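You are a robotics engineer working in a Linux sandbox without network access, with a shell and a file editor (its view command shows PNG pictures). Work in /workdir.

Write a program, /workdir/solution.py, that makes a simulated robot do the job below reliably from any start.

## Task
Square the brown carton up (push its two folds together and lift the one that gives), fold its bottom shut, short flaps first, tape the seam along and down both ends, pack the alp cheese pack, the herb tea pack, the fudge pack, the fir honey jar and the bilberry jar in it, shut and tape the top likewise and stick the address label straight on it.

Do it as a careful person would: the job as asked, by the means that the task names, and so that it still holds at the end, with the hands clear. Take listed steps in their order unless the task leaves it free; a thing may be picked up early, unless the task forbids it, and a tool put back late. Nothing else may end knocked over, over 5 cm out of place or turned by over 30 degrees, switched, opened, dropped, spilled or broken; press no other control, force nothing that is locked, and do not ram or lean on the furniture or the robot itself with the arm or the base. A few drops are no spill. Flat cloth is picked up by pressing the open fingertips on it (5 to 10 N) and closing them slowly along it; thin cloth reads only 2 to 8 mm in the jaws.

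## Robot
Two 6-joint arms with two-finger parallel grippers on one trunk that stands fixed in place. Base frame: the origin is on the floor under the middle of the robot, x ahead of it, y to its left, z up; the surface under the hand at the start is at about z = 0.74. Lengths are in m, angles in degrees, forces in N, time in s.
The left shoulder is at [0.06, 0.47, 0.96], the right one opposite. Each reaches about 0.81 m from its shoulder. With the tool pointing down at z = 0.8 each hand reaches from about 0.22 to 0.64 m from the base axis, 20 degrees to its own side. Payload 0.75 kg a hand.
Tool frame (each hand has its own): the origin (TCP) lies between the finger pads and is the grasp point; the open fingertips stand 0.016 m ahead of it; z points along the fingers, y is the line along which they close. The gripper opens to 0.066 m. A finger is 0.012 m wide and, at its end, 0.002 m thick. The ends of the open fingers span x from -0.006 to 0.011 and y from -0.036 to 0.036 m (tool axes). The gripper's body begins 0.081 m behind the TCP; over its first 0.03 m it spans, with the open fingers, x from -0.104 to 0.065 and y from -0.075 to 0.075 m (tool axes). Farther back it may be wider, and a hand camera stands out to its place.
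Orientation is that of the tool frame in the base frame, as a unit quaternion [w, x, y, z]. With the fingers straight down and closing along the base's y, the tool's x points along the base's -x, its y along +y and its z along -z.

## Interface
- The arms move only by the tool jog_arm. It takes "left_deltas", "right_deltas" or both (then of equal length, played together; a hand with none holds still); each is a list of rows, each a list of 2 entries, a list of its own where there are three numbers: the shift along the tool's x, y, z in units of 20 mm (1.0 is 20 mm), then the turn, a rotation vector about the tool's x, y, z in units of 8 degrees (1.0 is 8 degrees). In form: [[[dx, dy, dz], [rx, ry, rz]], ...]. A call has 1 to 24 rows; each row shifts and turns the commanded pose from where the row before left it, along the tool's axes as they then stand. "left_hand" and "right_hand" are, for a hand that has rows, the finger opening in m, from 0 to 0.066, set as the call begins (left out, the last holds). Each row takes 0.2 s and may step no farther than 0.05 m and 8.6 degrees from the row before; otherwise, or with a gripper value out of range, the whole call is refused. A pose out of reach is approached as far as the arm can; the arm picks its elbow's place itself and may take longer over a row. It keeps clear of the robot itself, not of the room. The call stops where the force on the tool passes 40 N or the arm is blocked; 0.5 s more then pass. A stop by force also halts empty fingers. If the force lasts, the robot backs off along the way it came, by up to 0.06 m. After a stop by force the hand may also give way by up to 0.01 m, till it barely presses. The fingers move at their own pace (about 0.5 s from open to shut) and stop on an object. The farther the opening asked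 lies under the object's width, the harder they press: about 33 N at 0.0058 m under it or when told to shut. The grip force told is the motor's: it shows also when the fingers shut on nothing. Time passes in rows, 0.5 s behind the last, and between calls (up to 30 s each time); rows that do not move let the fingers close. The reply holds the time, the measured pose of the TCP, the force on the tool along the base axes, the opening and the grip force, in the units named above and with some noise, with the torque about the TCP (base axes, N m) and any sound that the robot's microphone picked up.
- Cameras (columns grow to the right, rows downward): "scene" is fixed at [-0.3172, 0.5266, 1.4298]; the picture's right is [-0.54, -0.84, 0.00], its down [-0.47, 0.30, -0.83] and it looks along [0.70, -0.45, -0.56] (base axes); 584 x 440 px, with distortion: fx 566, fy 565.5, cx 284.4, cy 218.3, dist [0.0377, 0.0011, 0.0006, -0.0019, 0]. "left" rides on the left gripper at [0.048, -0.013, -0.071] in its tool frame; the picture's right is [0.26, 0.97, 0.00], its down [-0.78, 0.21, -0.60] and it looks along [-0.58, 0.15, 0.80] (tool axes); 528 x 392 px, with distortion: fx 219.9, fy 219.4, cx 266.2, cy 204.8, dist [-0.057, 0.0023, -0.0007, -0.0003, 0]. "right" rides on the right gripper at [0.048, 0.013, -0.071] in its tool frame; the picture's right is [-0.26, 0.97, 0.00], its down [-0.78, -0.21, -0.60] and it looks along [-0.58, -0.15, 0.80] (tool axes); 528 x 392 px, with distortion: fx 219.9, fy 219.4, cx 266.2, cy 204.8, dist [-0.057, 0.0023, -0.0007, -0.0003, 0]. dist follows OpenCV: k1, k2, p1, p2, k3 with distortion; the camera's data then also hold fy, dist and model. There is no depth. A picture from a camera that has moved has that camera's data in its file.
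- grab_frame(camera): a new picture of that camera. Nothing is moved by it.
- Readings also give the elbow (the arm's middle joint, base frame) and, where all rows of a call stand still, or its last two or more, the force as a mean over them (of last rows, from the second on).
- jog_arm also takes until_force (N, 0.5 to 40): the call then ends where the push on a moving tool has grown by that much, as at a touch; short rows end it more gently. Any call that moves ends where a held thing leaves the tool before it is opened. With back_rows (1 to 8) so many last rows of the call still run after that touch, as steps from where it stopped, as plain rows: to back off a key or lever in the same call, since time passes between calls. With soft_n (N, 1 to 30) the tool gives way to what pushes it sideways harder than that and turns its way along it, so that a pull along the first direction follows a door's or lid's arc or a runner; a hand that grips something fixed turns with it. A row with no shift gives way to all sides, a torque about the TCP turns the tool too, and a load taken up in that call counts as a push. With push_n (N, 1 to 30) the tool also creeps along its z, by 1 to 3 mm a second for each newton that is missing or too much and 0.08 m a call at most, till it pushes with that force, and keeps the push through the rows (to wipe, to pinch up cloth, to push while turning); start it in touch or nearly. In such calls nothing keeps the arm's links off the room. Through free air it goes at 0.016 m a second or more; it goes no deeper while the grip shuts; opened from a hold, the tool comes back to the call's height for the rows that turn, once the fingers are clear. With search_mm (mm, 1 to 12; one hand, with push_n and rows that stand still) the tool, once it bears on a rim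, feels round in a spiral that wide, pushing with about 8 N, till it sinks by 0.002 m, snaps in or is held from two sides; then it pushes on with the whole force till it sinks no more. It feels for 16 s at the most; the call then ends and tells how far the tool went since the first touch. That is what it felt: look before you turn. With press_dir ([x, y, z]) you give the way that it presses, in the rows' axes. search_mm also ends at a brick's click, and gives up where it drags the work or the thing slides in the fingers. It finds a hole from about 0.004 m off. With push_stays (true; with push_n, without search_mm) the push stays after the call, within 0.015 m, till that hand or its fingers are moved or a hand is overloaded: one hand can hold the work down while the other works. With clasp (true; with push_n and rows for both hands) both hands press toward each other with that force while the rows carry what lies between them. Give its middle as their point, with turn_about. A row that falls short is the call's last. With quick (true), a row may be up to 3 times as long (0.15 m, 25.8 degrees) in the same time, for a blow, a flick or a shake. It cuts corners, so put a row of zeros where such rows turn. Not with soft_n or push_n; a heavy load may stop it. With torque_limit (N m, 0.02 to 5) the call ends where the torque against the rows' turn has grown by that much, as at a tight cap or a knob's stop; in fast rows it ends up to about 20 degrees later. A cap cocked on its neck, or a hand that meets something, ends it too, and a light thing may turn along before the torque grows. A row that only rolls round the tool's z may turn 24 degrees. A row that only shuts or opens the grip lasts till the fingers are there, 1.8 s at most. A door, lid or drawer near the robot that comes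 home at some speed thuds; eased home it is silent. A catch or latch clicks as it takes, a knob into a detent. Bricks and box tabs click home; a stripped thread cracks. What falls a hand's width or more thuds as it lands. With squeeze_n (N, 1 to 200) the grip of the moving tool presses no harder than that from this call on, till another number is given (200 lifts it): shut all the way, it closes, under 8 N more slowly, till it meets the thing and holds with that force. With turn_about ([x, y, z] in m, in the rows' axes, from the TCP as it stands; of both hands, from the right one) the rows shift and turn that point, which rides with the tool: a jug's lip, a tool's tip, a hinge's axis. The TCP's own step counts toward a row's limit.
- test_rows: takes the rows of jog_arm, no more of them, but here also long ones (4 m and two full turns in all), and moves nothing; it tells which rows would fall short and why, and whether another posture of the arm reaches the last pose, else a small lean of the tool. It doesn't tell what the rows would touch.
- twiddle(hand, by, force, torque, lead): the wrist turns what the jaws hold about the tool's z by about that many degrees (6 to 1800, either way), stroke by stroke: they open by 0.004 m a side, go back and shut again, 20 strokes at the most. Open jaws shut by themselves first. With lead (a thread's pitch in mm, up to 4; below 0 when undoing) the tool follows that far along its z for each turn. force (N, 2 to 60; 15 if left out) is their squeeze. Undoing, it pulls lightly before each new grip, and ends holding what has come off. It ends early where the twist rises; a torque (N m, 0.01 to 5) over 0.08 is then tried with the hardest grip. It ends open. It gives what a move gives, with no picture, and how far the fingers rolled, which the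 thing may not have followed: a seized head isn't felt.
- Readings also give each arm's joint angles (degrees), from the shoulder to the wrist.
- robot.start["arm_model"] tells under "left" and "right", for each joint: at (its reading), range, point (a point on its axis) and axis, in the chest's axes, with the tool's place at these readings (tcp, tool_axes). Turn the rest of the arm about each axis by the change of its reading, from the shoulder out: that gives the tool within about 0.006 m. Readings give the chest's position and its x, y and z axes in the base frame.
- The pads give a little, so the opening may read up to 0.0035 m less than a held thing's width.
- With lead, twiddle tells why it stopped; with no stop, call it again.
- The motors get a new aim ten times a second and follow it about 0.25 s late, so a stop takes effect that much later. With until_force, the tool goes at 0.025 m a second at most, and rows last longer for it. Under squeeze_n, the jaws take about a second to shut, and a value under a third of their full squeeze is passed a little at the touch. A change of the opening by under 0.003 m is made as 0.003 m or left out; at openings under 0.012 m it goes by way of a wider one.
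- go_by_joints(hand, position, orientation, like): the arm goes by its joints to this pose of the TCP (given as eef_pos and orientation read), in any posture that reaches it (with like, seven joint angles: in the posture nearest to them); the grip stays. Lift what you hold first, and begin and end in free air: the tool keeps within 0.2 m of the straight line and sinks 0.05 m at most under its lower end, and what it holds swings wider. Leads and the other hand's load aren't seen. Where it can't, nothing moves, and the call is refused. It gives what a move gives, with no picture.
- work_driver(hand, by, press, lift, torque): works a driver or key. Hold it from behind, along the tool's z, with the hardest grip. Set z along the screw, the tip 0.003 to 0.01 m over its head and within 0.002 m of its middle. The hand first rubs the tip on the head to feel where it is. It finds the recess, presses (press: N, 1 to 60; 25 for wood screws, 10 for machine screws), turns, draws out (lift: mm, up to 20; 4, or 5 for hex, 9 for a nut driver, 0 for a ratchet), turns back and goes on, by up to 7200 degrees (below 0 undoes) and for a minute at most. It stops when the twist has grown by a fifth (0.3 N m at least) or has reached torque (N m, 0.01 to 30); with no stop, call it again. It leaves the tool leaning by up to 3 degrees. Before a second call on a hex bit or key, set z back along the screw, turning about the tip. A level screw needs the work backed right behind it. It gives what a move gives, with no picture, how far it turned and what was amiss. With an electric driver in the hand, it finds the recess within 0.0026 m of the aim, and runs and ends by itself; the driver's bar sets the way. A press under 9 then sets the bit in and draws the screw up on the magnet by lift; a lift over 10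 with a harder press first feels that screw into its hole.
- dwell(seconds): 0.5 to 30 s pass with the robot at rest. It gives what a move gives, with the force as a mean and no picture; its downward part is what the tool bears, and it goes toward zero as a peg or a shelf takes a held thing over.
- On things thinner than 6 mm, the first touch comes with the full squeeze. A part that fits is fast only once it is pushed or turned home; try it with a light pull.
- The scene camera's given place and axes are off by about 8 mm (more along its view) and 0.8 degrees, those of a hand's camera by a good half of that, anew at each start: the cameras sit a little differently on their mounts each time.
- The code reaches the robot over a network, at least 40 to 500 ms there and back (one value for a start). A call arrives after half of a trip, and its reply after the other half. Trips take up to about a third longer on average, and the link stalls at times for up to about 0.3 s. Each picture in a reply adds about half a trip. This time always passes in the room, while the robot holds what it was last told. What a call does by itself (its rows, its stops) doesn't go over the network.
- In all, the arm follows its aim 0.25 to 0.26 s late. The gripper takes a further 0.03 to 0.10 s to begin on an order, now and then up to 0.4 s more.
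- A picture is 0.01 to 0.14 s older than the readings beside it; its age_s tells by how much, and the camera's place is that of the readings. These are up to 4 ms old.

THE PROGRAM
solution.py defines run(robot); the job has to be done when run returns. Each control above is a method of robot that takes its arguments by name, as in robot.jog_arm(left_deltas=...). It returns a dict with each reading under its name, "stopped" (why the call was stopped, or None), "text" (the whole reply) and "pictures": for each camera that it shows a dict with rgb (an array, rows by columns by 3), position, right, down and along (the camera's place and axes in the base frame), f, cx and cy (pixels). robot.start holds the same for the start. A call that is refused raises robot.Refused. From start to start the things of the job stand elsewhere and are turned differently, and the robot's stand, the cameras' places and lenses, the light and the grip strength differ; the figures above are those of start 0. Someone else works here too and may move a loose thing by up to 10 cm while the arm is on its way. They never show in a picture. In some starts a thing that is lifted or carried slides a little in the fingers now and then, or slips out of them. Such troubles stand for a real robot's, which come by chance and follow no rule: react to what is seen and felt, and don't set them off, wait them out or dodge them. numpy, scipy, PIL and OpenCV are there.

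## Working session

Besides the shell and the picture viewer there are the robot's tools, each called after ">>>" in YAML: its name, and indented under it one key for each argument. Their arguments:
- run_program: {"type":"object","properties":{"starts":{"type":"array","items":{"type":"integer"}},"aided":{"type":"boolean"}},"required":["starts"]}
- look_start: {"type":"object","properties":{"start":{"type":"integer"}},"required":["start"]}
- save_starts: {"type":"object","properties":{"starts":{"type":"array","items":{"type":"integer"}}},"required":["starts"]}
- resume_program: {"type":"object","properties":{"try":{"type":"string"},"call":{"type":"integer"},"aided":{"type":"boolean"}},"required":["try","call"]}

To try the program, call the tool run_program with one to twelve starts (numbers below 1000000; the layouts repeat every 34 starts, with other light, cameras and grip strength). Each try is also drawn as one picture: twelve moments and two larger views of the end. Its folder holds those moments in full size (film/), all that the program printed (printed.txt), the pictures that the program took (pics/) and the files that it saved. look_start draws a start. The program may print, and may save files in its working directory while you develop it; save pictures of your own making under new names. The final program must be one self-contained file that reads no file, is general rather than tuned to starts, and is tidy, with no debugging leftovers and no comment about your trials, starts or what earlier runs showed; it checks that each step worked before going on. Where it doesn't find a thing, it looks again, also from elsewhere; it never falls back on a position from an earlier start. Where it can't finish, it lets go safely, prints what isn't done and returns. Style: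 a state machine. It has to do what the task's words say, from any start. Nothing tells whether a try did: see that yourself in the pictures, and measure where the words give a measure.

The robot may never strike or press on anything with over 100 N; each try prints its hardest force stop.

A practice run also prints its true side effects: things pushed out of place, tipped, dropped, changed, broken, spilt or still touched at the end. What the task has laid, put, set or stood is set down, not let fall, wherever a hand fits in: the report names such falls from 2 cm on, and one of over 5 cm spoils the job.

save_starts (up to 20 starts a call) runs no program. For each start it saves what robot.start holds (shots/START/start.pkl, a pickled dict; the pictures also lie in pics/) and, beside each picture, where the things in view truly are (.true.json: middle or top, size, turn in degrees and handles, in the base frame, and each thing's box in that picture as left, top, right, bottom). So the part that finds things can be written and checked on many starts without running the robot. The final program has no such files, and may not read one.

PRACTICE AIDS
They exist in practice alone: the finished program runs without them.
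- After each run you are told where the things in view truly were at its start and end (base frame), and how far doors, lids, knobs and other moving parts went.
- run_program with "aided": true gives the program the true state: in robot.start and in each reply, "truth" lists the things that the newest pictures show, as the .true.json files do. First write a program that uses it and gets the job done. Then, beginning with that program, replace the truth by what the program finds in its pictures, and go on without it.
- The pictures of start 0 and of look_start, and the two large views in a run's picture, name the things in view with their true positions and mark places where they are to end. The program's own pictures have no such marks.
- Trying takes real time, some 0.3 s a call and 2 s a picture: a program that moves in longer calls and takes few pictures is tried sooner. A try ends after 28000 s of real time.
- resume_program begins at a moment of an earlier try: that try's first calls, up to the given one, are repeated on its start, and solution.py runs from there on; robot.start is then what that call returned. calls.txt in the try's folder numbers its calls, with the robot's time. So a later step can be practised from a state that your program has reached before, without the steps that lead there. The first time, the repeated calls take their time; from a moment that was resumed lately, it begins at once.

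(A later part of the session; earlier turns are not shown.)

```bash
cd /workdir; cat src/p6_shut.py; cat src/dev.py
```

```text
# ---------------------------------------------------------------- shutting and taping

FLAP_OPTIONS = list(itertools.product((0, -0.025, 0.025), (-0.1, 0.1, 0.35, 0.65), (-0.25, 0, 0.25, 0.5, 0.8), range(0, 360, 45)))
SHORT_DOWN = 81             # from this angle on a short flap lets the long ones pass over it
SHORT_LOW = 62              # from this one on it can be held down for them
LONG_OVER = 35              # from this angle on a long flap keeps the short ones down
LONG_DOWN = 45              # from this angle on the open hand comes down on both long flaps
SPRUNG = 52                 # where the long flaps spring back to
SHUT = vec(89, SPRUNG, 89, SPRUNG), np.full(4, 90.0)        # the flaps before and after they are taped
TAPE_COURSE = {"far end": (np.linspace(vec(-END, 0, TOP - 0.016), vec(-END, 0, TOP - 0.036), 4), -X),
               "seam": (np.linspace(vec(-0.108, 0, TOP), vec(0.108, 0, TOP), 19), Z),
               "near end": (np.linspace(vec(END, 0, TOP - 0.016), vec(END, 0, TOP - 0.036), 4), X)}


def fingertip_on(point, normal, axes):
    """The pose in which the shut fingertips just touch a board whose middle plane passes through a point."""
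    return at_tip(point + (BOARD / 2 + np.abs(normal @ axes[:, :2]) @ (0.006, 0.002)) * normal, axes)


def long_stages(first, last):
    return [(angle, np.interp(angle, (-40, 0), (0.075, 0.055))) for angle in np.linspace(first - 4, last, 10)]


def push_side(stages):
    """1 where a flap is pushed from outside, -1 where it is pushed from inside."""
    return 1 if stages[-1][0] >= stages[0][0] else -1


def flap_dislike(along, out, aside, roll):
    return 4 * abs(along) + 0.5 * np.hypot(out, aside) + 0.3 * (roll % 90 > 0)


def wedge(across, aside, roll):
    """The open hand in the carton's frame, one fingertip on the far short flap, the other finger's back on the near one."""
    axes = axes_from(-Z - 0.58 * X + aside * Y, X - 0.58 * Z)
    return at_tip(vec(-0.051, across, HINGES[0] - 0.005) + OPEN / 2 * axes[:, 1], axes @ spin(Z, roll))


def gun_turns():
    """The poses in which the tape gun is turned before it is tilted. Tipped past upright, it would swing in the jaws."""
    return [pose((0.42, -0.33, 1.06), gun_grip((0, 0, yaw))[:3, :3]) for yaw in (-60, -118)]


def stripe_contrast(view, frame, points, normal):
    """How much the hue differs from that on either side, at points on a face of the carton. NaN where they don't show."""
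    across = vec(-0.042, -0.011, 0.011, 0.042) + vec(-0.008, 0, 0.008)[:, None]
    spots = carry(frame, points[:, None, None] + across[..., None] * Y)
    pixels, tones = view.pixels(within(view.frame(), spots)), view.tones()
    hues = np.stack([view.sample(tones[..., k], pixels) for k in (0, 1)], -1)
    facing = unit(view.frame()[:3, 3] - spots[:, 1, 1]) @ frame[:3, :3] @ normal > 0.3
    contrast = np.linalg.norm(hues[:, :, 1:3] - hues[:, :, ::3].mean(2, keepdims=True), axis=-1).min(2).max(1)
    return np.where(facing & (view.sample(view.open, pixels) > 0.9).all((1, 2)), contrast, np.nan)


class Shut(SetUp):
    """The steps that fold the flaps at the carton's upper end and tape them down."""

    swerve = 0.0            # how far beside the seam the roller is aimed, so that it runs on it

    def ways_to_push(self, arm, flap, stages):
        """The ranked ways for a hand to push a flap through stages: its angles, each with the radius that is pushed."""
        def way(*option):
            hands = self.finger_way(arm, flap, stages, *option)
            return [shifted(hands[0], 0.04 * Z), *hands, shifted(hands[4], 0.05 * Z)]

        others = [block for k, block in enumerate(self.carton.panel_blocks[:8]) if k % 4 != flap]
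        return self.ranked(arm, way, FLAP_OPTIONS, self.blocks(carton=False) + others, flap_dislike, gap=0)

    def push_flaps(self, pushes, force, hold, chosen=None):
        """Pushes two facing flaps at once, so that the pushes cancel, and holds them while their creases set.

        pushes holds the flap and its stages for each hand.
        """
        body = self.body

        def away(arm, stage):
            flap, stages = pushes[arm]
            return push_side(stages) * self.carton.normal(flap, stages[stage][0])

        chosen = chosen or self.choose_pair(*(self.ways_to_push(arm, *pushes[arm]) for arm in self.arms), (0, 0),
                                            lambda left, right: 25 * abs(left[0] - right[0]))
        ways = {arm: self.finger_way(arm, *pushes[arm], *option) for arm, option in chosen.items()}
        self.approach({arm: shifted(way[0], 0.015 * away(arm, 0)) for arm, way in ways.items()},
                      dict.fromkeys(ways, 0), dict.fromkeys(ways, 0.04 * Z), self.confirm_carton)
        body.move({arm: way[:-2] for arm, way in ways.items()}, step=0.01, rest=0)
        body.move({arm: way[-2:] for arm, way in ways.items()}, step=0.01, rest=hold,
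                  push={arm: -force * away(arm, -1) for arm in ways})
        say('held', true_box(), [((a.where - a.target)[:3, 3] * 1000).round() for a in self.arms])
        body.move({arm: way[-2:3:-1] for arm, way in ways.items()}, step=0.015, rest=0, push=dict.fromkeys(ways, 0 * Z))
        body.move({arm: shifted(arm.target, 0.05 * Z + 0.01 * away(arm, 4)) for arm in ways})

    def finger_way(self, arm, flap, stages, along, out, aside, roll):
        """The shut hand behind a flap at each stage, leaning outward and toward its own shoulder."""
        carton, side = self.carton, push_side(stages)
        outward, crease = carton.outward(flap), carton.outward(flap + 1)
        crease = crease * np.sign(crease @ (arm.shoulder - carton.frame[:3, 3]))

        def axes(angle):
            lean = out * np.interp(angle, (90, 140), (1, 0.6)) * outward + aside * np.interp(angle, (20, 95), (1, flap % 2)) * crease
            return axes_from(-Z - lean, carton.outward(roll / 90))

        return [fingertip_on(carton.on_flap(flap, angle, radius, along), side * carton.normal(flap, angle), axes(angle))
                for angle, radius in stages]

    def fold_short_flaps(self):
        """Folds them in far past level, since they spring back by two fifths. The goods limit that at the top."""
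        self.measure_flaps(0, 2)
        for deepest in (137, 141) if self.upright else (155, 158):
            angles = self.carton.upper[::2]
            if min(angles) >= (SHORT_LOW if self.upright else SHORT_DOWN):
                return
            stages = [(angle, np.interp(angle, (-20, 10, 90, 115), (0.075, 0.06, 0.06, 0.042)))
                      for angle in np.linspace(min(angles) - 6, deepest, 10)]
            self.push_flaps({self.left: (0, stages), self.right: (2, stages)}, 2, 22)
            self.carton.upper[::2], self.carton.shear = 0.56 * deepest, 90
            self.measure_flaps(0, 2)
        if min(self.carton.upper[::2]) < SHORT_LOW:
            raise Trouble("the short flaps don't stay down")

    def tuck(self):
        """Holds both short flaps down with the open left hand while the right one brings a long flap over them."""
        body, left, right = self.body, self.left, self.right
        frame, stages = self.carton.frame, long_stages(self.carton.upper[1], 84)

        def way(*option):
            return [shifted(frame @ wedge(*option), up * Z) for up in [0.07] + [0] * (len(stages) + 1)]

        blocks = self.blocks(carton=False) + [replace(self.carton, upper=self.carton.upper - 15).panel_blocks[k] for k in (0, 3, 7)]
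        wedges = self.ranked(left, way, itertools.product((-0.033, -0.024), (-0.1, 0.05, 0.2, 0.35), ROLLS), blocks, gap=OPEN)
        chosen = self.choose_pair(wedges, self.ways_to_push(right, 1, stages), (OPEN, 0))
        self.approach({left: way(*chosen[left])[1]}, {left: OPEN}, {left: 0.07 * Z}, self.confirm_carton, 0.008)
        body.stay(left, rows=2, push={left: -3 * Z})
        self.carton.upper[::2] = 95
        self.push_flaps({right: (1, stages)}, 2, 10, {right: chosen[right]})
        body.move({left: shifted(left.target, 0.08 * Z)}, step=0.012, push={left: 0 * Z})
        self.carton.upper[:3] = 87, 48, 87

    def push_long_flaps(self):
        """Folds both at once. Where one is ahead, the empty carton would give way, so that hand only backs its wall."""
        least, flaps = min(self.carton.upper[1::2]), {self.left: 3, self.right: 1}
        folded = [flap for flap in (1, 3) if self.upright or self.carton.upper[flap] < least + 12]
        self.push_flaps({arm: (flap, long_stages(least, 91) if flap in folded else [(0, -0.012)] * 10)
                         for arm, flap in flaps.items()}, 7 if len(folded) == 2 else 2, 12)
        self.carton.upper[folded] = SPRUNG

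    def fold_long_flaps(self):
        self.measure_flaps(1, 3)
        if max(self.carton.upper[1::2]) < LONG_OVER and (self.attempt or min(self.carton.upper[::2]) < SHORT_DOWN):
            self.tuck()
            self.measure_flaps(1, 3)
            if self.carton.upper[1] < LONG_OVER:
                raise Trouble("the long flap does not stay over the short ones", then="fold_short_flaps")
        for _ in range(3):
            if min(self.carton.upper[1::2]) < LONG_DOWN:
                self.push_long_flaps()
                self.measure_flaps(1, 3)
            if max(self.carton.upper[1::2]) < LONG_OVER:
                break
        if min(self.carton.upper[1::2]) < LONG_DOWN:
            raise Trouble("the long flaps don't stay down")
        self.carton.upper[::2] = 89

    def hold_gun(self, held):
        """Notes how the tape gun sits in the right hand, or that it has left it."""
        self.held = held
        self.right.hold(*() if held is None else (held, GUN_BALLS, GUN_WEIGHT, 96))
        self.right.push_point = FINGERTIP * Z if held is None else carry(held, ROLLER)

    def lose_gun(self):
        """Notes that the tape gun has slipped out of the hand, to be sought below it."""
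        frame = self.right.where @ self.held
        self.gun.place = vec(*frame[:2, 3], azimuth(frame[:3, 0]))
        self.gun_slipped = True
        self.loose.append(self.gun)
        self.hold_gun(None)

    def gun_arc(self):
        """The hand's way up from the lying tape gun, round its nose while that still rests on the table."""
        arc = [shifted(gun_grip(self.gun.place), ahead * heading(self.gun.place[2]) + up * Z)
               for ahead, up in ((0, 0), (0.003, 0.03), (0.02, 0.09), (0.05, 0.15), (0.05, 0.25))]
        return arc[:2] + [self.right.drawn_in(hand) for hand in arc[2:]]

    def fetch_gun(self):
        """Lifts the tape gun in a light grip, so that it swings nose down, and then grips it hard."""
        if self.held is None:
            self.find_gun()
            if not self.in_reach(self.gun.place):
                self.shift_gun(self.gun_place())
            self.take_gun(180)
            self.loose.remove(self.gun)
            self.hold_gun(gun_in_hand())
            self.body.move({self.right: self.gun_arc()[1:-1]}, step=0.015, rest=0, squeeze_n=14)
        self.body.move({self.right: self.gun_arc()[-1]}, step=0.015, rest=5)
        self.body.move({self.right: gun_turns()}, step=0.02, rest=0, squeeze_n=200)

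    def return_gun(self):
        if self.held is None:
            return
        if self.upright:
            self.gun.place = self.gun_home
        right, arc = self.right, self.gun_arc()
        self.travel({right: gun_turns()[-1]})
        self.body.move({right: [gun_turns()[0], arc[-1]]}, step=0.02, rest=0)
        self.body.move({right: arc[-2::-1]}, step=0.01, rest=3)
        self.hold_gun(None)
        self.loose.append(self.gun)
        self.leave_gun()

    def check_tape(self):
        """Looks at the seam and at both ends. Tape that is missing or broken is laid afresh."""
        views = self.inspect(0.02, (1, 6, 1, 6), SHUT)
        frame = self.carton.frame
        for arm, flap in (self.left, 0), (self.right, 2):
            outward = self.carton.outward(flap)
            views += self.look(frame[:3, 3] + END * outward + 0.035 * Z, 0.21,
                               {arm: azimuth(outward) - vec(48, 35, 20, 0)}, elevations=(28, 38))[:1]
        for name, (points, normal) in TAPE_COURSE.items():
            contrast = np.fmax.reduce([stripe_contrast(view, frame, points, normal) for view in views])
            say(name, (contrast * 100).round())
            if np.mean(contrast < 0.06) > 0.1:
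                raise Trouble(f"there is not enough tape on the {name}", then="place_for_taping")
        return "peel_label" if self.upright else None

    def roller(self, along, up, tilt):
        """The right hand's pose for a stage of the roller."""
        aside = self.swerve - wrist_flex(tilt)
        return self.carton.frame @ shifted(roller_at(along, up, tilt), aside * Y) @ np.linalg.inv(self.held)

    def sight_gun(self):
        """Sees the tape gun and the carton together, so that the roller comes down right on the seam."""
        point, seam = carry(self.carton.frame, (-0.14, 0, 0.08)), azimuth(self.carton.frame[:3, 0])
        views = self.look(point, 0.3, {self.left: seam - vec(90, 75, 60)}, elevations=(40, 50, 60))
        views += self.look(point, 0.3, {self.left: seam - vec(20, 0, -15)}, elevations=(40, 50, 60))[:1]
        self.find_carton(views, 0.006, 3, 1, (1, 4, 1, 4), SHUT if self.attempt else ())

        def held(values):
            return nudge(values[3:]) @ gun_in_hand(values[0], (values[1], 0, values[2]))

        result = fit(views, lambda values: placed(self.right.where @ held(values), GUN), "anything",
                     np.r_[GUN_DROOP, np.zeros(8)], (6, 0.012, 0.006, 0.002, 0.002, 0.002, 1, 1, 1), 0.03,
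                     hiders=np.concatenate([self.carton.shape, self.hiders(self.gun)]))
        say('gun', result.values, round(result.support, 2), result.marks, true_gun(self))
        if result.support < 0.15:
            raise Trouble("the tape gun does not show in the hand")
        self.hold_gun(held(result.values))

    def sweep(self, stages):
        """The balls that the right arm fills as the roller goes through some stages."""
        centres, radii = self.right.balls(self.right.joints([self.roller(*stage) for stage in stages])[0])
        return centres.reshape(1, -1, 3), np.tile(radii, len(stages))

    def press_down(self, hands, gap, force, other):
        """The left hand comes down on the carton's top in the easiest of some poses, given in the carton's frame."""
        left, frame = self.left, self.carton.frame
        goal = frame @ self.choose(left, lambda hand: [shifted(frame @ hand, 0.06 * Z), frame @ hand], zip(hands),
                                   self.blocks(carton=False), gap=gap, other=other)[0]
        self.approach({left: shifted(goal, 0.008 * Z)}, {left: gap}, {left: 0.06 * Z}, step=0.01)
        self.body.move({left: shifted(goal, 0.003 * Z)}, rows=4, rest=2, push={left: -force * Z})

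    def lift_left(self):
        left = self.left
        self.body.move({left: shifted(left.where, 0.02 * Z) @ pose(-0.04 * Z)}, step=0.01, push={left: 0 * Z})

    def roll(self, stages, force, step=0.006, rest=1):
        """Leads the roller through stages (along, up, tilt), pushing along and up with the two forces given.

        Tells how far along and up it has got.
        """
        right, axes = self.right, self.carton.frame[:3, :3]
        self.body.move({right: [self.roller(*stage) for stage in stages]}, step=step, turn=3, rest=rest,
                       push={right: axes @ (force[0], 0, force[1])})
        along, aside, up = within(self.carton.frame, carry(right.where, right.push_point))
        self.swerve = np.clip(self.swerve - 0.5 * (aside + wrist_flex(stages[-1][2])), -0.015, 0.015)
        heard = self.body.reply.get('heard'); self.snap('scene'); say(np.round(stages[-1], 3), true_gun(self), heard or '')
        return along, up - TOP

    def round_edge(self, stages, force, passed):
        """Moves the pressed roller on by small steps till it rolls round an edge."""
        for stage in stages:
            if passed(*self.roll([stage], force, rest=0)):
                return
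        raise Trouble("the roller does not get round the carton's edge")

    def tape(self):
        """Holds the long flaps down and draws the tape up the far end, along the seam and down the near end."""
        if self.held is None:
            return "fetch_gun"
        self.swerve = 0.0
        self.travel({self.right: self.roller(-WALL - 0.04, -0.02, 0)})
        self.sight_gun()
        if self.taping_costs([self.carton.frame])[0] > 1.2:
            raise Trouble("the carton has got out of the tape gun's reach", then="return_gun")
        self.press_down([at_tip(vec(0.08, 0, TOP), axes_from(-Z - lean * X, Y) @ spin(Z, roll))
                         for lean in (0.55, 0.4) for roll in ROLLS], OPEN, 8, self.sweep([(-0.045, ROLLER_RADIUS, 8)]))
        try:
            self.lay_tape()
        except Trouble:
            self.tear_off()
            raise
        self.lift_left()

    def tear_off(self):
        """Takes the tape gun up and away while the left hand still holds the carton, which cuts the tape."""
        right = self.right
        outward = unit((carry(right.where, right.push_point) - self.carton.frame[:3, 3]) * (1, 1, 0))
        self.body.move({right: [right.drawn_in(shifted(right.where, 0.015 * outward + up * Z)) for up in (0.015, 0.07, 0.13)]},
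                       step=0.012, push={right: 0 * Z})

    def lay_tape(self):
        body, right, wall, top = self.body, self.right, WALL, ROLLER_RADIUS
        self.roll([(-wall - 0.012, -LEG - 0.004, -3)], (0, 0), 0.012)
        body.trim(right, tolerance=0.003)
        self.roll([(-wall, -LEG + 0.012, -3)], (6, 0), 0.003, 2)
        pressed, _ = self.roll([(-wall, -0.008, 0)], (6, 0))
        self.round_edge([(-wall + 1.5 * max(up - 0.008, 0), up, 0) for up in np.arange(-0.002, 0.03, 0.0025)], (6, 0),
                        lambda along, _: along > pressed + 0.01)
        self.carton.upper[:] = 90
        self.roll([(-0.075, top, 6)], (0, -8), 0.012)
        self.roll([(-0.04, top, 8)], (0, -8))
        self.lift_left()
        self.press_down([at_tip(vec(0, -0.066, TOP), leaning(lean, toward) @ spin(Z, roll))
                         for lean, toward in ((42, -65), (48, -75)) for roll in ROLLS], 0, 5,
                        self.sweep([(-0.04, top, 8), (0.02, top, 20), (0.07, top, 32)]))
        for along, tilt in (0.02, 20), (0.07, 34):
            self.roll([(along, top, tilt)], (0, -8))
        _, level = self.roll([(0.115, top, 54)], (0, -7))
        self.round_edge([(along, top, 58) for along in np.arange(0.12, 0.165, 0.004)], (0, -6), lambda _, up: up < level - 0.01)
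        for up in -0.012, -0.025, -0.04, -LEG:
            self.roll([(wall, up, 63)], (-5, 0), 0.005)
        self.roll([(wall + 0.012, -LEG, 63)], (0, 0), 0.004, 0)
        self.roll([(wall + 0.03, -0.04, 52), (wall + 0.04, -0.01, 40)], (0, 0), 0.008)
        self.roll([(wall + 0.035, 0.02, 32), (wall + 0.02, 0.05, 25), (wall - 0.01, 0.08, 20)], (0, 0), 0.012)

# ================================================================ development wrapper
import pickle, time, traceback, io, os
np.set_printoptions(precision=3, suppress=True, linewidth=200)
class Tap:
    def __init__(s, robot):
        s.robot, s.start, s.Refused, s.n, s.truth, s.shots, s.last, s.fresh = robot, robot.start, robot.Refused, 0, {}, [], robot.start, []
        s.keep(robot.start)
    def keep(s, r):
        if 'truth' in r: s.fresh = r['truth']
        for t in r.get('truth') or []: s.truth[t['name']] = dict(t, n=s.n)
        if 'left_eef_pos' in r: s.last = r
    def __getattr__(s, name):
        f = getattr(s.robot, name)
        def call(**k):
            r = f(**k); s.n += 1; s.keep(r)
            if 'left_eef_pos' in r: LOG.append(dict(n=s.n, t=r['time'], truth=r.get('truth'), stopped=r['stopped'], heard=r.get('heard'), text=' '.join(f'{x}: {r[x]}' for x in r if 'reach' in x), **{h: dict(pos=r[h+'_eef_pos'], quat=r[h+'_orientation'], q=r[h+'_joint angles'], F=r[h+'_contact_force'], gap=r[h+'_finger_gap'], aim=a.aim.copy(), off=a.offsets.copy(), push=a.push.copy()) for h, a in zip(('left','right'), BODY[0].arms)}))
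            if name == 'jog_arm' and LOG[-1]['text']: print('      REACH', s.n, LOG[-1]['text'][:300])
            if name == 'grab_frame':
                b = BODY[0]
                s.shots.append(dict(n=s.n, cam=k['camera'], truth=r.get('truth'), read=[a.read.copy() for a in b.arms], gap=[b.opening(a) for a in b.arms], load=[a.load for a in b.arms], offsets=[a.offsets.copy() for a in b.arms]))
            return r
        return call
class Dump(pickle.Pickler):
    def persistent_id(s, o):
        if isinstance(o, Tap): return 'tap'
        if isinstance(o, type) and globals().get(o.__name__) is o and o.__module__ == Tap.__module__: return o.__name__
class Load(pickle.Unpickler):
    def persistent_load(s, name): return TAP[0] if name == 'tap' else globals()[name]
TAP, BODY, LOG, VERBOSE = [], [], [], False
_init = Body.__init__
def _body(s, robot): BODY[:] = [s]; _init(s, robot)
Body.__init__ = _body
def run(robot):
    TAP[:] = [Tap(robot)]; t0 = time.time()
    try: main(TAP[0])
    except Exception as e: print('EXC', repr(e)[:300], [(f.name, f.lineno) for f in traceback.extract_tb(e.__traceback__)][2:])
    pickle.dump(TAP[0].shots, open('shots.pkl', 'wb')); pickle.dump(LOG, open('log.pkl', 'wb')); print(f'calls {TAP[0].n} real {time.time()-t0:.0f}s cpu {time.process_time():.0f}s'); print(' ' * 6000)

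def say(*a): print(f'[{TAP[0].n} {BODY[0].reply["time"]:.0f}s]',' '.join(' '.join(map(str,a)).split()).replace('[ ','[').replace('. ',' ').replace('.]',']'))
def wall(): return ([t['now'] for t in TAP[0].fresh if t['name'] in('brown carton left wall','brown carton right wall')]+[None])[0]
def true_box():
    T={t['name'][13:]:t for t in TAP[0].fresh or [] if t['name'].startswith('brown carton')}
    V={'back bottom flap':(-.056,0,.08675),'front bottom flap':(-.056,0,-.08675),'back top flap':(.056,0,.08675),'front top flap':(.056,0,-.08675),
       'left bottom flap':(-.052,.12175,0),'right bottom flap':(-.052,-.12175,0),'left top flap':(.052,.12175,0),'right top flap':(.052,-.12175,0)}
    a=[(V[k],T[k]['pivot']) for k in V if k in T]
    if len(a)<3: return 'unseen'
    m=np.array([x[0] for x in a]); w=np.array([x[1] for x in a]); R=Rotation.align_vectors(w-w.mean(0),m-m.mean(0))[0].as_matrix(); c=w.mean(0)-R@m.mean(0)
    ax=[t['axis'] for k,t in T.items() if k[:4] in('back','fron') and 'flap' in k]
    return f"{c} az {wrap(azimuth(vec(*ax[0]))-90,180)+90 if ax else 0:.0f} up {R[2,0]:.2f} "+' '.join(f"{k[0]}{k.split()[1][0].upper()}{t['now']:.0f}" for k,t in sorted(T.items()) if 'now' in t and abs(t['now'])>1.5)
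_found=Carton.found
def found(s,views,*a):
    c,r=_found(s,views,*a); say('  box',c.frame[:3,3],f'az {wrap(azimuth(c.frame[:3,0])-90,180)+90:.0f} sh {c.shear:.0f}',c.upper.round(),f'sup {r.support:.2f}','| true',true_box())
    FITS.append(dict(n=TAP[0].n,k=len(views),frame=c.frame,shear=c.shear,upper=c.upper.copy(),lower=c.lower,before=(s.frame,s.shear,s.upper.copy()),args=a)); return c,r
Carton.found=found; FITS=[]
_find=Thing.find
def find(s,views,*a):
    ok=_find(s,views,*a); t=TAP[0].truth.get(s.name if 'gun' not in s.name else 'red tape gun')
    if len(views)<10 or not ok: say('  thing',s.name,ok and s.place,ok and np.round(s.last,2),t and (t['centre'],t.get('yaw')))
    return ok
Thing.find=find
def drive(robot,resume=None,until='done',state=None,fix=None):
    if resume:
        robot.n=resume[1]; job=Load(open(f'/workdir/runs/{resume[0]}/snap_{resume[1]}.pkl','rb')).load(); BODY[:]=[job.body]
        for a in job.arms:
            for k,v in Arm(a.name).__dict__.items(): a.__dict__.setdefault(k,v)
        if state: job.state=state
        if fix: fix(job)
    else: job=Job(robot)
    try:
        while job.state not in(until,'done'):
            Dump(open(f'snap_{robot.n}.pkl','wb')).dump(job); say(job.state); job.step()
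        Dump(open(f'snap_{robot.n}.pkl','wb')).dump(job); say('end')
    finally:
        pickle.dump(dict(fits=FITS,offsets=[a.offsets for a in job.arms],cams=[(c.correction,c.table_colour) for c in job.cameras.values()]),open('extra.pkl','wb'))
    return job
def true_carton(job):
    T={t['name'][13:]:t for t in TAP[0].fresh or [] if t['name'].startswith('brown carton')}
    V={'back bottom flap':(-.056,0,.08675),'front bottom flap':(-.056,0,-.08675),'back top flap':(.056,0,.08675),'front top flap':(.056,0,-.08675),
       'left bottom flap':(-.052,.12175,0),'right bottom flap':(-.052,-.12175,0),'left top flap':(.052,.12175,0),'right top flap':(.052,-.12175,0)}
    P={'':(0,0,-.08675),'back wall':(0,0,.08675),'left wall':(0,.12175,0),'right wall':(0,-.12175,0)}
    a=[(V[k],T[k]['pivot']) for k in V if k in T]+[(P[k],T[k]['centre']) for k in P if k in T]
    if len(a)<3: return None
    m=np.array([x[0] for x in a]); w=np.array([x[1] for x in a]); R=Rotation.align_vectors(w-w.mean(0),m-m.mean(0))[0].as_matrix(); c=w.mean(0)-R@m.mean(0)
    x=R[:,1]*np.sign(R[:,1]@job.carton.frame[:3,0]); z=R[:,0]*np.sign(R[:,0]@job.carton.frame[:3,2])
    return pose(c,np.column_stack([x,np.cross(z,x),z]))
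def true_gun_frame(job):
    t=[t for t in TAP[0].fresh or [] if t['name']=='red tape gun']
    if not t: return None
    t=t[0]; c=vec(*t['centre']); v=c-vec(*t['handles'][0]); y=-job.right.where[:3,1]
    R=Rotation.align_vectors([unit(v),y],[unit(vec(0.094,0.0163,0)),Y],weights=[10,1])[0].as_matrix()
    return pose(c-R@vec(-0.141,0.051,0.029),R)
def true_gun(job):
    G,C=true_gun_frame(job),true_carton(job)
    if G is None or C is None: return 'unseen'
    b=within(job.carton.frame,carry(job.right.where@job.held,ROLLER))-TOP*Z
    fl=[round(t['now']) for t in TAP[0].fresh if 'flap' in t['name'] and t['name'][13:17] in('back','fron') and ('top' if job.upright else 'bottom') in t['name']]
    return f"true {((within(C,carry(G,ROLLER))-TOP*Z)*1000).round()} own {(b*1000).round()} box {(C[:3,3]*1000).round()} {azimuth(C[:3,0]):.0f} {min(fl+[99])} F {(job.body.force(job.right)@C[:3,:3]).round()} {(job.body.force(job.left)@C[:3,:3]).round()}"
def mark(job): Dump(open(f'snap_{TAP[0].n}.pkl','wb')).dump(job); say('mark')
def true_thing(job, thing):
    t=[t for t in (job.snap('left','right','scene') and 0 or TAP[0].truth.values()) if t['name']==thing.name and t['n']>TAP[0].n-3]; C=true_carton(job)
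    if not t or C is None: return 'unseen'
    return f"{(within(C,vec(*t[0]['centre']))*1000).round()} yaw {wrap(t[0].get('yaw',0)-azimuth(C[:3,0]),180):.0f} box {(C[:3,3]*1000).round()} {azimuth(C[:3,0]):.0f} { {k:v for k,v in t[0].items() if k not in ('name','box','centre','yaw','n','size')} }"
def true_label(job):
    t=[t for t in TAP[0].fresh or [] if t['name']=='address label']; C=true_carton(job)
    if C is None: C=job.carton.frame
    if not t: return 'unseen'
    return f"{((within(C,vec(*t[0]['centre']))-TOP*Z)*1000).round()} yaw {wrap(t[0].get('yaw',0)+90-azimuth(C[:3,0]),180):.0f} tilt {t[0].get('tilt')} {t[0].get('foot_top_z')}"
```

```bash
cd /workdir; cat src/p7_pack.py src/p8_label.py; cat tools/ed.py; cat exp/j.py exp/r.py; cat tools/dryall.sh
```

```text
# ---------------------------------------------------------------- turning over and packing

CLASP = 13
TURNING = vec(0.37, -0.03, 0.97)
FLOOR = -HINGES[0] + BOARD / 2
# Where the goods go: along and across the seam, their turn, and tilts of the hand that are easy there.
# They stand staggered, which leaves room for the fingers.
SLOTS = {"alp cheese pack": (-0.066, -0.024, 0, (-30, -18, 18, 30)), "herb tea pack": (0.07, -0.031, 90, (-24, -12, 0, 12)),
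         "fudge pack": (0.006, 0.034, 90, (-18, -6, 6)), "fir honey jar": (-0.062, 0.044, 0, (-30, -18, 18)),
         "bilberry jar": (0.07, 0.05, 0, (-30, -12, 12))}
TILTS = range(-36, 37, 6)
SPLAYED = -46               # where the top flaps rest once they are bent outward
PACKING = Carton(on_table(*TOP_PLACE) @ pose(SITTING * Z), upper=np.full(4, float(SPLAYED)))


def clasping(frame, arm, pitch, height, back, swing, roll):
    """The open hand with one of the carton's upright corners between its fingertips."""
    slant = (52 if arm.name == "left" else 45) + swing
    outward, across = heading(-slant), heading(90 - slant)
    point = vec(END, -SIDE, height) + (back - OPEN / 2 * sin(2 * slant)) * outward + OPEN / 2 * cos(2 * slant) * across
    axes = spin(across, pitch) @ axes_from(-outward, -across) @ spin(Z, roll)
    return frame @ pose(axes=spin(Z, 90 + 90 * arm.mirror)) @ at_tip(point, axes)


def diagonal(frame):
    """The direction from the corner that the right hand clasps to that of the left."""
    return frame[:3, :3] @ unit(vec(END, -SIDE, 0))


def gripping(thing, turn, tilt, lean=0):
    """The hand across a thing, in that thing's frame. It tilts along the thing and leans across it."""
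    return pose((thing.high[2] - 0.011) * Z, spin(Z, turn) @ spin(Y, tilt) @ spin(X, lean) @ DOWN) @ pose(-0.009 * Z)


def taking(thing, place, *grip):
    """The hand over a thing at a place on the table, and round it."""
    return [shifted(on_table(*place) @ gripping(thing, *grip), up * Z) for up in (0.06, 0)]


def turns_of(thing):
    """The turns that leave a thing's outline as it is."""
    return (0, 180) if len(thing.yaws) > 1 else range(0, 360, 15)


class Pack(Shut):
    """The steps from the taped bottom to the filled carton."""

    turned = None           # the carton as it is to stand once it is turned over
    packed = 0              # how many of the goods are in it
    taken = None            # the thing in the left hand
    slant = 0, 0            # how the hand tilts and leans over it

    def lead_clasped(self, legs, height):
        """Clasps two corners of the carton, leads it along some legs and lets go.

        Each leg is a list of the carton's frames, each with the share of its full slope that a hand has there.
        """
        body, stages = self.body, [stage for leg in legs for stage in leg]

        def hand(arm, stage, pitch, *option, back=0.0):
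            return clasping(stage[0], arm, pitch * stage[1], height, back, *option)

        def ranking(arm):
            return self.ranked(arm, lambda *option: [hand(arm, stages[0], *option, back=0.05)]
                               + [hand(arm, stage, *option) for stage in stages] + [hand(arm, stages[-1], *option, back=0.05)],
                               itertools.product((35, 22, 48), (0, -8, 8), ROLLS),
                               self.blocks(carton=False), lambda pitch, swing, _: abs(pitch - 35) / 50 + abs(swing) / 20, gap=OPEN)

        def hands(leg, back=0.0):
            return {arm: [hand(arm, stage, *option, back=back) for stage in leg] for arm, option in chosen.items()}

        def squeeze(stage, force):
            return {arm: arm.mirror * force * diagonal(stage[0]) for arm in self.arms}

        chosen = self.choose_pair(*map(ranking, self.arms), (OPEN, OPEN), lambda left, right: abs(left[0] - right[0]) / 50)
        starts = {arm: way[0] for arm, way in hands(stages[:1], 0.02).items()}
        self.approach(starts, dict.fromkeys(starts, OPEN), {arm: -0.04 * start[:3, 2] for arm, start in starts.items()},
                      self.confirm_carton)
        body.move(hands(stages[:1]), rows=8, rest=2, push=squeeze(stages[0], CLASP))
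        for leg in legs:
            slack = sum((arm.where - arm.target)[:3, 3] @ unit(arm.push) for arm in self.arms)
            say('slack', round(slack, 4), true_box())
            if slack > 0.014:
                raise Trouble("the carton is not between the hands")
            body.move(hands(leg), step=0.015, turn=5, push=squeeze(leg[-1], CLASP))
        body.move(hands(stages[-1:], 0.005), rows=6, push=squeeze(stages[-1], 0))
        body.move(hands(stages[-1:], 0.05), step=0.015)

    def place_for_taping(self):
        """Slides the carton back to its place, should it have got out of the tape gun's reach."""
        self.inspect(0.02, (1, 6, 1, 6), SHUT)
        start, goal = self.carton.frame, self.work_place()
        now, there = self.taping_costs([start, goal])
        say('taping costs', round(now, 2), round(there, 2))
        if now < max(0.7, there + 0.25):
            return
        frames = between(shifted(start, 0.004 * Z), shifted(goal, 0.004 * Z), np.linspace(0, 1, 5))
        self.lead_clasped([[(start, -1)] + [(frame, -1) for frame in frames] + [(shifted(goal, -0.003 * Z), -1)]], 0.015)
        self.carton.frame = goal
        self.inspect(0.02, (1, 6, 1, 6))

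    def turning_place(self):
        """A point on the table round which the carton can turn without meeting anything."""
        points = vec(*itertools.product(np.arange(35, 45) / 100, np.arange(-10, 9) / 100, [TABLE + 0.005]))
        clear = np.min([block.distance(points) for block in self.blocks(carton=False)], 0) - np.hypot(END, SIDE)
        return points[np.argmin(np.linalg.norm(points[:, :2] - (0.37, -0.02), axis=1) + 3 * np.maximum(0.025 - clear, 0)
                                + 9 * np.maximum(self.edge + 0.08 - points[:, 0], 0)), :2]

    def turn_over(self):
        """Lifts the carton by two opposite corners and turns it about the line between them."""
        self.inspect(0.02, 2)
        start, end = self.carton.frame, vec(*self.turning_place(), TABLE + SITTING)
        middle, yaw = TURNING + (end - TURNING) * (0.6, 0.6, 0), 90 - azimuth(diagonal(start))
        rising = [(pose(start[:3, 3] + (middle - start[:3, 3]) * (k * k, k * k, k), spin(Z, yaw * k * k) @ start[:3, :3]), k / 2 - 1)
                  for k in np.linspace(0, 1, 5)]
        turning = [(pose(middle, spin(Y, angle) @ rising[-1][0][:3, :3]), -cos(angle) / 2) for angle in range(15, 181, 15)]
        axes = turning[-1][0][:3, :3]
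        sinking = [(pose(end + (middle - end) * (k * k, k * k, k) - 0.002 * Z, axes), 1 - k / 2) for k in (0.7, 0.4, 0.1, 0)]
        self.turned = Carton(pose(end, axes @ spin(X, 180)), lower=np.full(4, 90.0))
        self.lead_clasped([rising[:2], rising[2:], turning, sinking], -0.02)
        self.carton = self.turned
        self.inspect(0.02)
        self.upright, self.turned = True, None

    def find_turned(self):
        """After a mishap, finds out which way up the carton stands, and names the state to go on with."""
        centre = self.carton.frame[:2, 3]
        guesses = [("turn_over", Carton(on_table(*centre, yaw) @ pose(STANDING * Z), upper=np.full(4, 90.0))) for yaw in (90, 150)]
        guesses += [("align", self.turned)] if self.turned else []
        state, self.carton = self.likeliest(guesses)
        self.upright = state == "align"
        return state

    def align(self):
        """Draws the open carton round by a flap, to where it is to be packed and taped."""
        for _ in range(3):
            self.inspect(0.02)
            start, goal = self.carton.frame, self.work_place()
            if np.linalg.norm((start - goal)[:2, 3]) < 0.012 and abs(turn_between(start, goal)[2]) < 5:
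                return
            turned = pose(start[:3, 3] + 0.3 * (goal - start)[:3, 3], goal[:3, :3])
            self.carry_carton([start, *between(shifted(start, 0.002 * Z), shifted(turned, 0.002 * Z), np.linspace(0, 1, 6)), goal, goal])
            self.carton.frame = goal
        raise Trouble("the carton does not stay where it is put")

    def splay(self):
        """Bends the top flaps outward, out of the hand's way."""
        if self.attempt:
            self.measure_flaps(0, 1, 2, 3)
        for first, flaps in (1, {self.left: 3, self.right: 1}), (0, {self.left: 0, self.right: 2}):
            angles = self.carton.upper[first::2]
            if max(angles) > -30:
                stages = [(angle, 0.068) for angle in np.linspace(max(angles) + 4, -88, 10)]
                self.push_flaps({arm: (flap, stages) for arm, flap in flaps.items()}, 1, 10)
                self.carton.upper[first::2] = SPLAYED
        self.measure_flaps(0, 1, 2, 3)
        if max(self.carton.upper) > -30:
            raise Trouble("a flap still stands in the way")

    def slot(self, thing, turn=0, skew=0):
        """The frame in which a thing is let go in the carton. It may be skewed, to stand on one edge."""
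        along, across, yaw, _ = SLOTS[thing.name]
        rest = pose((along, across, FLOOR + 0.02 + thing.high[1] * abs(sin(skew))), spin(Z, yaw + turn) @ spin(X, skew))
        return self.carton.frame @ rest @ pose(-0.02 * Z)

    def ways_in(self, thing, *slant):
        """The ranked ways to put a thing into its slot. The flaps give way, so they count as splayed farther."""
        def way(turn, skew):
            return [shifted(self.slot(thing, turn, skew) @ gripping(thing, 0, *slant), up * Z) for up in (0.125, 0.05, 0.004)]

        blocks = replace(self.carton, upper=self.carton.upper - 15).panel_blocks[:8]
        blocks += [Block.spanning(other.low, other.high, self.slot(other)) for other in self.goods[:self.packed]]
        return self.ranked(self.left, way, itertools.product(turns_of(thing), (0, -6, 6, -12, 12)), blocks,
                           lambda _, skew: abs(skew) / 30, gap=2 * thing.high[1] + 0.008, touching=self.taken is thing)

    def taking_cost(self, thing, place):
        """How hard it will be to take a thing from a place, once the open carton stands ready."""
        blocks = self.blocks(thing, carton=False) + [Block(block.frame, block.half + 0.008) for block in PACKING.blocks]
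        ways = [taking(thing, place, turn, tilt) for turn in turns_of(thing) for tilt in SLOTS[thing.name][3]]
        return self.rate(self.left, ways, blocks, gap=OPEN, touching=self.taken is thing)[0].min()

    def take(self, thing, slants, dislike):
        """Takes up a thing with the left hand, at the easiest of some slants."""
        body, left = self.body, self.left
        carton = replace(self.carton, upper=self.carton.upper - 15).blocks if self.carton else []
        grip = self.choose(left, lambda *grip: taking(thing, thing.place, *grip),
                           [(turn, *slant) for turn in turns_of(thing) for slant in slants], self.blocks(thing, carton=False) + carton,
                           lambda _, *slant: dislike(*slant), gap=OPEN, touching=False)
        say(thing.name, grip)
        above, goal = taking(thing, thing.place, *grip)
        self.approach({left: goal}, {left: OPEN}, {left: 0.06 * Z}, lambda: self.confirm_thing(thing), 0.012)
        body.grip(left, 0, squeeze_n=thing.squeeze)
        body.stay(left, rows=3)
        self.slant = grip[1:]
        self.hold_thing(thing)
        self.check_grip()
        body.move({left: shifted(above, 0.02 * Z)}, step=0.012)

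    def put_aside(self):
        """Sets the thing in the left hand down on the table, at the nearest free place from which it is easy to take."""
        body, left, thing = self.body, self.left, self.taken
        blocks = self.blocks()
        points = [vec(x, y, TABLE + 0.005) for x in np.arange(max(self.edge + 0.07, 0.28), 0.56, 0.025)
                  for y in np.arange(0.22, 0.53, 0.025)]
        clear = {tuple(point[:2]): room(point, blocks) for point in points}
        points = sorted(clear, key=lambda point: np.linalg.norm(point - left.tip[:2]) + 8 * max(0.11 - clear[point], 0))
        places = [(*point, yaw) for point in points[:40] if clear[point] > 0.06 for yaw in range(0, 360, 30)]
        place = self.choose(left, lambda *place: taking(thing, place, 0, *self.slant), places, blocks,
                            lambda *place: 4 * self.taking_cost(thing, place) + points.index(place[:2]) / 60,
                            gap=OPEN, touching=True)
        above, goal = taking(thing, place, 0, *self.slant)
        say('aside', thing.name, np.round(place, 2), self.taking_cost(thing, place))
        self.approach({left: shifted(goal, 0.003 * Z)}, {}, {left: 0.06 * Z}, self.check_grip, 0.008)
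        self.check_grip()
        body.grip(left, OPEN, squeeze_n=200)
        thing.place = vec(*place)
        self.loose.append(thing)
        self.hold_thing(None)
        body.move({left: above})

    def shift_thing(self, thing):
        self.take(thing, list(itertools.product(range(-42, 43, 6), (0, -8, 8, -16, 16))),
                  lambda tilt, lean: abs(tilt) / 60 + abs(lean) / 20)
        self.put_aside()

    def gather(self):
        """While the table is still flat, moves the goods that would be hard to take once the open carton stands there."""
        if self.taken:
            self.put_aside()
        for thing in self.goods:
            if self.taking_cost(thing, thing.place) > 1.3 and self.attempt < 3:
                self.find_thing(thing, arm=self.left)
                self.shift_thing(thing)

    def pick(self):
        """Takes up the next of the goods at a tilt that also suits its slot. Failing that, it is moved to a better place."""
        thing = self.goods[self.packed]
        if self.taken:
            return
        self.find_thing(thing, arm=self.left)
        costs = {}
        for tilt in TILTS:
            with suppress(Trouble):
                costs[tilt, 0] = self.ways_in(thing, tilt)[0][0]
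        try:
            self.take(thing, costs, lambda tilt, _: costs[tilt, 0] + abs(tilt) / 100)
        except NoWay:
            self.shift_thing(thing)
            raise

    def hold_thing(self, thing):
        """Notes that the left hand holds a thing, or nothing any more."""
        self.taken = thing
        if thing is None:
            return self.left.hold()
        held, reach = np.linalg.inv(gripping(thing, 0, *self.slant)), thing.high[0] - thing.high[1]
        self.left.hold(held, vec(*[(x, 0, thing.high[2] / 2, 0.031) for x in (-reach, 0, reach)]), 1.5, 40)
        self.loose.remove(thing)

    def holds_thing(self):
        return abs(self.body.opening(self.left) - 2 * self.taken.high[1] + 0.001) < 0.005

    def check_grip(self):
        if not self.holds_thing():
            raise Trouble(f"the {self.taken.name} is not in the hand")

    def lose_thing(self):
        """Notes that the thing has slipped out of the hand, to be sought below it."""
        self.taken.place[:2] = self.left.tip[:2]
        self.loose.append(self.taken)
        self.hold_thing(None)

    def put(self):
        """Sets the thing in the left hand down in its slot."""
        body, left, thing = self.body, self.left, self.taken
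        if thing is None:
            return self.after_packing()
        self.check_grip()
        self.inspect(flaps=3)
        goal = shifted(self.slot(thing, *self.ways_in(thing, *self.slant)[0][1]) @ gripping(thing, 0, *self.slant), 0.004 * Z)
        self.approach({left: shifted(goal, 0.062 * Z)}, {}, {left: 0.06 * Z}, self.confirm_carton)
        self.check_grip()
        body.trim(left)
        body.move({left: goal}, step=0.008, rest=2)
        say('lag', ((left.where - left.target)[:3, 3] * 1000).round(), body.force(left))
        if (left.where - left.target)[2, 3] > 0.009:
            raise Trouble(f"the {thing.name} does not go down into its slot")
        self.check_grip()
        body.grip(left, 2 * thing.high[1] + 0.008, squeeze_n=200)
        self.hold_thing(None)
        self.packed += 1
        body.move({left: shifted(left.target, 0.11 * Z)}, step=0.015)
        say('put', thing.name, true_thing(self, thing))
        return self.after_packing()

    def after_packing(self):
        return "pick" if self.packed < len(self.goods) else "fold_short_flaps"


# ---------------------------------------------------------------- labelling

LABEL_PLACE = vec(0, 0.04, TOP)
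LABEL_BALLS = vec(*itertools.product((-0.03, 0.03), (-0.015, 0.015), (-0.01,), (0.04,)))


def pinch_point(yaw):
    """Where the label is taken: near one of the two corners that stand out from the feeder."""
    return vec(-0.046, -0.019 * np.sign(yaw), 0)


def pinching(yaw, pitch, roll):
    """The right hand at a corner of the label, in the label's frame."""
    return at_tip(pinch_point(yaw), spin(Z, yaw) @ spin(Y, pitch) @ axes_from(X, Z) @ spin(Z, roll))


def laid(yaw):
    """The label's frame on the carton, turned so that the corner in the hand lies toward the right arm."""
    return pose(LABEL_PLACE, spin(Z, 180 * (yaw > 0)))


class Label(Pack):
    """The steps that bring the address label from its feeder onto the carton."""

    pinch = None            # the hand's yaw, pitch and roll on the label, while it holds that
    pinched_at = None       # the hand's pose as it took it

    def peel_label(self):
        body, right, label = self.body, self.right, self.label
        self.find_thing(label, arm=right)
        frame = label.frame @ pose(FEEDER * Z)

        def way(*option):
            grip = frame @ pinching(*option)
            return [shifted(grip, -0.035 * heading(label.place[2] + option[0])), grip] + [
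                shifted(grip, frame[:3, :3] @ (ahead, 0, up))
                for ahead, up in ((0, 0.01), (0.003, 0.025), (0.01, 0.045), (0.025, 0.07), (0.04, 0.1), (0.04, 0.16))]

        def dislike(yaw, pitch, roll):
            laying = self.carton.frame @ laid(yaw) @ pinching(yaw, pitch - 15, roll)
            cost = self.rate(right, [[shifted(laying, 0.1 * Z), laying]], self.blocks(carton=False), gap=0)[0][0]
            return cost + abs(abs(yaw) - 65) / 30 + (pitch - 35) / 20 + 0.3 * (yaw > 0)

        options = itertools.product((-65, -50, -75, -35, 65, 50, 75, 35), (35, 45), ROLLS)
        pinch = self.choose(right, way, options, self.blocks(label), dislike, gap=0.03)
        say('pinch', pinch)
        poses = way(*pinch)
        self.approach({right: poses[0]}, {right: 0.03}, {right: 0.06 * Z}, lambda: self.confirm_thing(label))
        body.trim(right)
        body.move({right: poses[1]}, step=0.008)
        body.grip(right, 0)
        body.move({right: poses[2:]}, step=0.008)
        self.pinch, self.pinched_at = pinch, poses[1]
        right.hold(np.linalg.inv(pinching(*pinch)), LABEL_BALLS, 0, 60)

    def release_label(self):
        self.pinch = None
        self.right.hold()

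    def return_label(self):
        """Lays the label back on its feeder."""
        self.approach({self.right: shifted(self.pinched_at, 0.005 * Z)}, {}, {self.right: 0.1 * Z}, step=0.008)
        self.body.grip(self.right, 0.012)
        self.release_label()
        self.body.move({self.right: self.right.target @ pose(-0.08 * Z)}, step=0.008)

    def sight_label(self, grip):
        """Sees the label hang from the right hand over the carton. Tells how it has slid in the fingers."""
        frame = self.right.where @ np.linalg.inv(grip)
        views = self.look(frame[:3, 3] - 0.05 * Z, 0.25, {self.left: range(90, 181, 15)}, elevations=(50, 65))

        def slid(x, y, twist, *droop):
            return pose(corner + (x, y, 0), rotation(droop) @ spin(Z, twist)) @ pose(-corner)

        corner, sag = pinch_point(self.pinch[0]), 32 * heading(0.88 * self.pinch[0] + 90)
        result = max((fit(views, lambda values: placed(frame @ slid(*values), LABEL), "white", np.r_[0, 0, twist, sag],
                          (0.005, 0.005, 8, 10, 10, 1e-3), 0.02, 0.005) for twist in (0, -18, 18)),
                     key=lambda result: result.support)
        say('hanging', result.values, round(result.support, 2), true_label(self))
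        if result.support < 0.25:
            self.release_label()
            raise Trouble("the label is not in the hand", then="peel_label")
        return slid(*result.values[:3], 0, 0, 0)

    def stick_label(self):
        """Lays the label on, and holds it down with the left hand while the right one draws out from under it."""
        body, right = self.body, self.right
        if self.pinch is None:
            return
        self.inspect(0.02, 1)
        yaw, pitch, roll = self.pinch
        frame, grip = self.carton.frame @ laid(yaw), pinching(yaw, pitch - 15, roll)
        self.travel({right: shifted(frame @ grip, 0.1 * Z)})
        hand = frame @ np.linalg.inv(self.sight_label(grip)) @ grip
        self.confirm_carton()
        body.move({right: shifted(hand, 0.06 * Z)})
        body.trim(right)
        body.move({right: shifted(hand, 0.006 * Z)}, step=0.006)
        self.release_label()
        self.press_down([at_tip(carry(laid(yaw), 0.035 * X), leaning(lean, toward) @ spin(Z, roll))
                         for lean in (35, 25, 45) for toward in (-60, -30) for roll in ROLLS], 0, 5, right.balls(right.aim))
        body.grip(right, 0.012)
        back = -heading(azimuth(hand[:3, 2]))
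        body.move({right: [shifted(hand, 0.008 * Z + 0.015 * back), shifted(hand, 0.008 * Z + 0.06 * back),
                           shifted(hand, 0.05 * Z + 0.1 * back)]}, step=0.006)
        self.lift_left()

    def find_label(self):
        """Where the label lies on the carton: how far along and across the seam, and its turn."""
        views = self.inspect(0.02, 1)

        def lying_on_top(values):
            return placed(self.carton.frame @ pose((*values[:2], TOP), spin(Z, values[2])), LABEL)

        result = fit(views, lying_on_top, "white", (*LABEL_PLACE[:2], 0), (0.02, 0.02, 12), 0.03, 0.005)
        say('label', result.values, round(result.support, 2), true_label(self))
        if result.support < 0.25:
            raise Trouble("the label does not show on the carton", then="peel_label")
        return result.values

    def press_label(self):
        """Dabs the label down all over, since a rub would drag the carton along, and checks how it lies."""
        body, right = self.body, self.right
        along, across, turn = self.find_label()
        frame = self.carton.frame @ pose((along, across, TOP), spin(Z, turn))
        self.travel({self.left: RESTING})

        def way(lean, roll):
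            return [frame @ at_tip(x * X, spin(Y, lean) @ DOWN @ spin(Z, roll)) for x in (0, 0.023, 0.046, -0.023, -0.046)]

        dabs = way(*self.choose(right, way, itertools.product((0, 15, 30), ROLLS), self.blocks(carton=False), gap=0.05))
        self.approach({right: shifted(dabs[0], 0.012 * Z)}, {right: 0.015}, {right: 0.05 * Z}, self.confirm_carton)
        for gap in 0.015, 0.052:
            body.grip(right, gap)
            for dab in dabs:
                body.move({right: [shifted(dab, 0.012 * Z), shifted(dab, 0.002 * Z)]}, step=0.012, rest=0)
                body.stay(right, rows=2, rest=2, push={right: -4 * Z})
                body.move({right: shifted(dab, 0.012 * Z)}, rows=2, rest=0, push={right: 0 * Z})
        body.move({right: shifted(right.target, 0.06 * Z)})
        turn = self.find_label()[2]
        if abs(turn) > 8:
            print(f"Not done: the label is on, but askew by {abs(turn):.0f} degrees.")
def rep(f,a,b):
    f='/workdir/src/'+f; s=open(f).read(); assert s.count(a)==1,(f,s.count(a),a[:60]); open(f,'w').write(s.replace(a,b))
def between(f,a,z,b):
    f='/workdir/src/'+f; s=open(f).read(); assert s.count(a)==1,(f,s.count(a),a[:60]); i=s.index(a); j=s.index(z,i+1) if z else len(s); open(f,'w').write(s[:i]+b+s[j:])
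def main(robot): drive(robot)
def main(robot): drive(robot,('067_start4',570),state='tape')
#!/bin/bash
cd /workdir; export OMP_NUM_THREADS=1 OPENBLAS_NUM_THREADS=1; L=${@:-$(seq 0 33)}
echo $L | tr ' ' '\n' | xargs -P2 -n3 python3 tools/dry.py 2>&1 | sort -n > tmp/dry.txt; cat tmp/dry.txt
```

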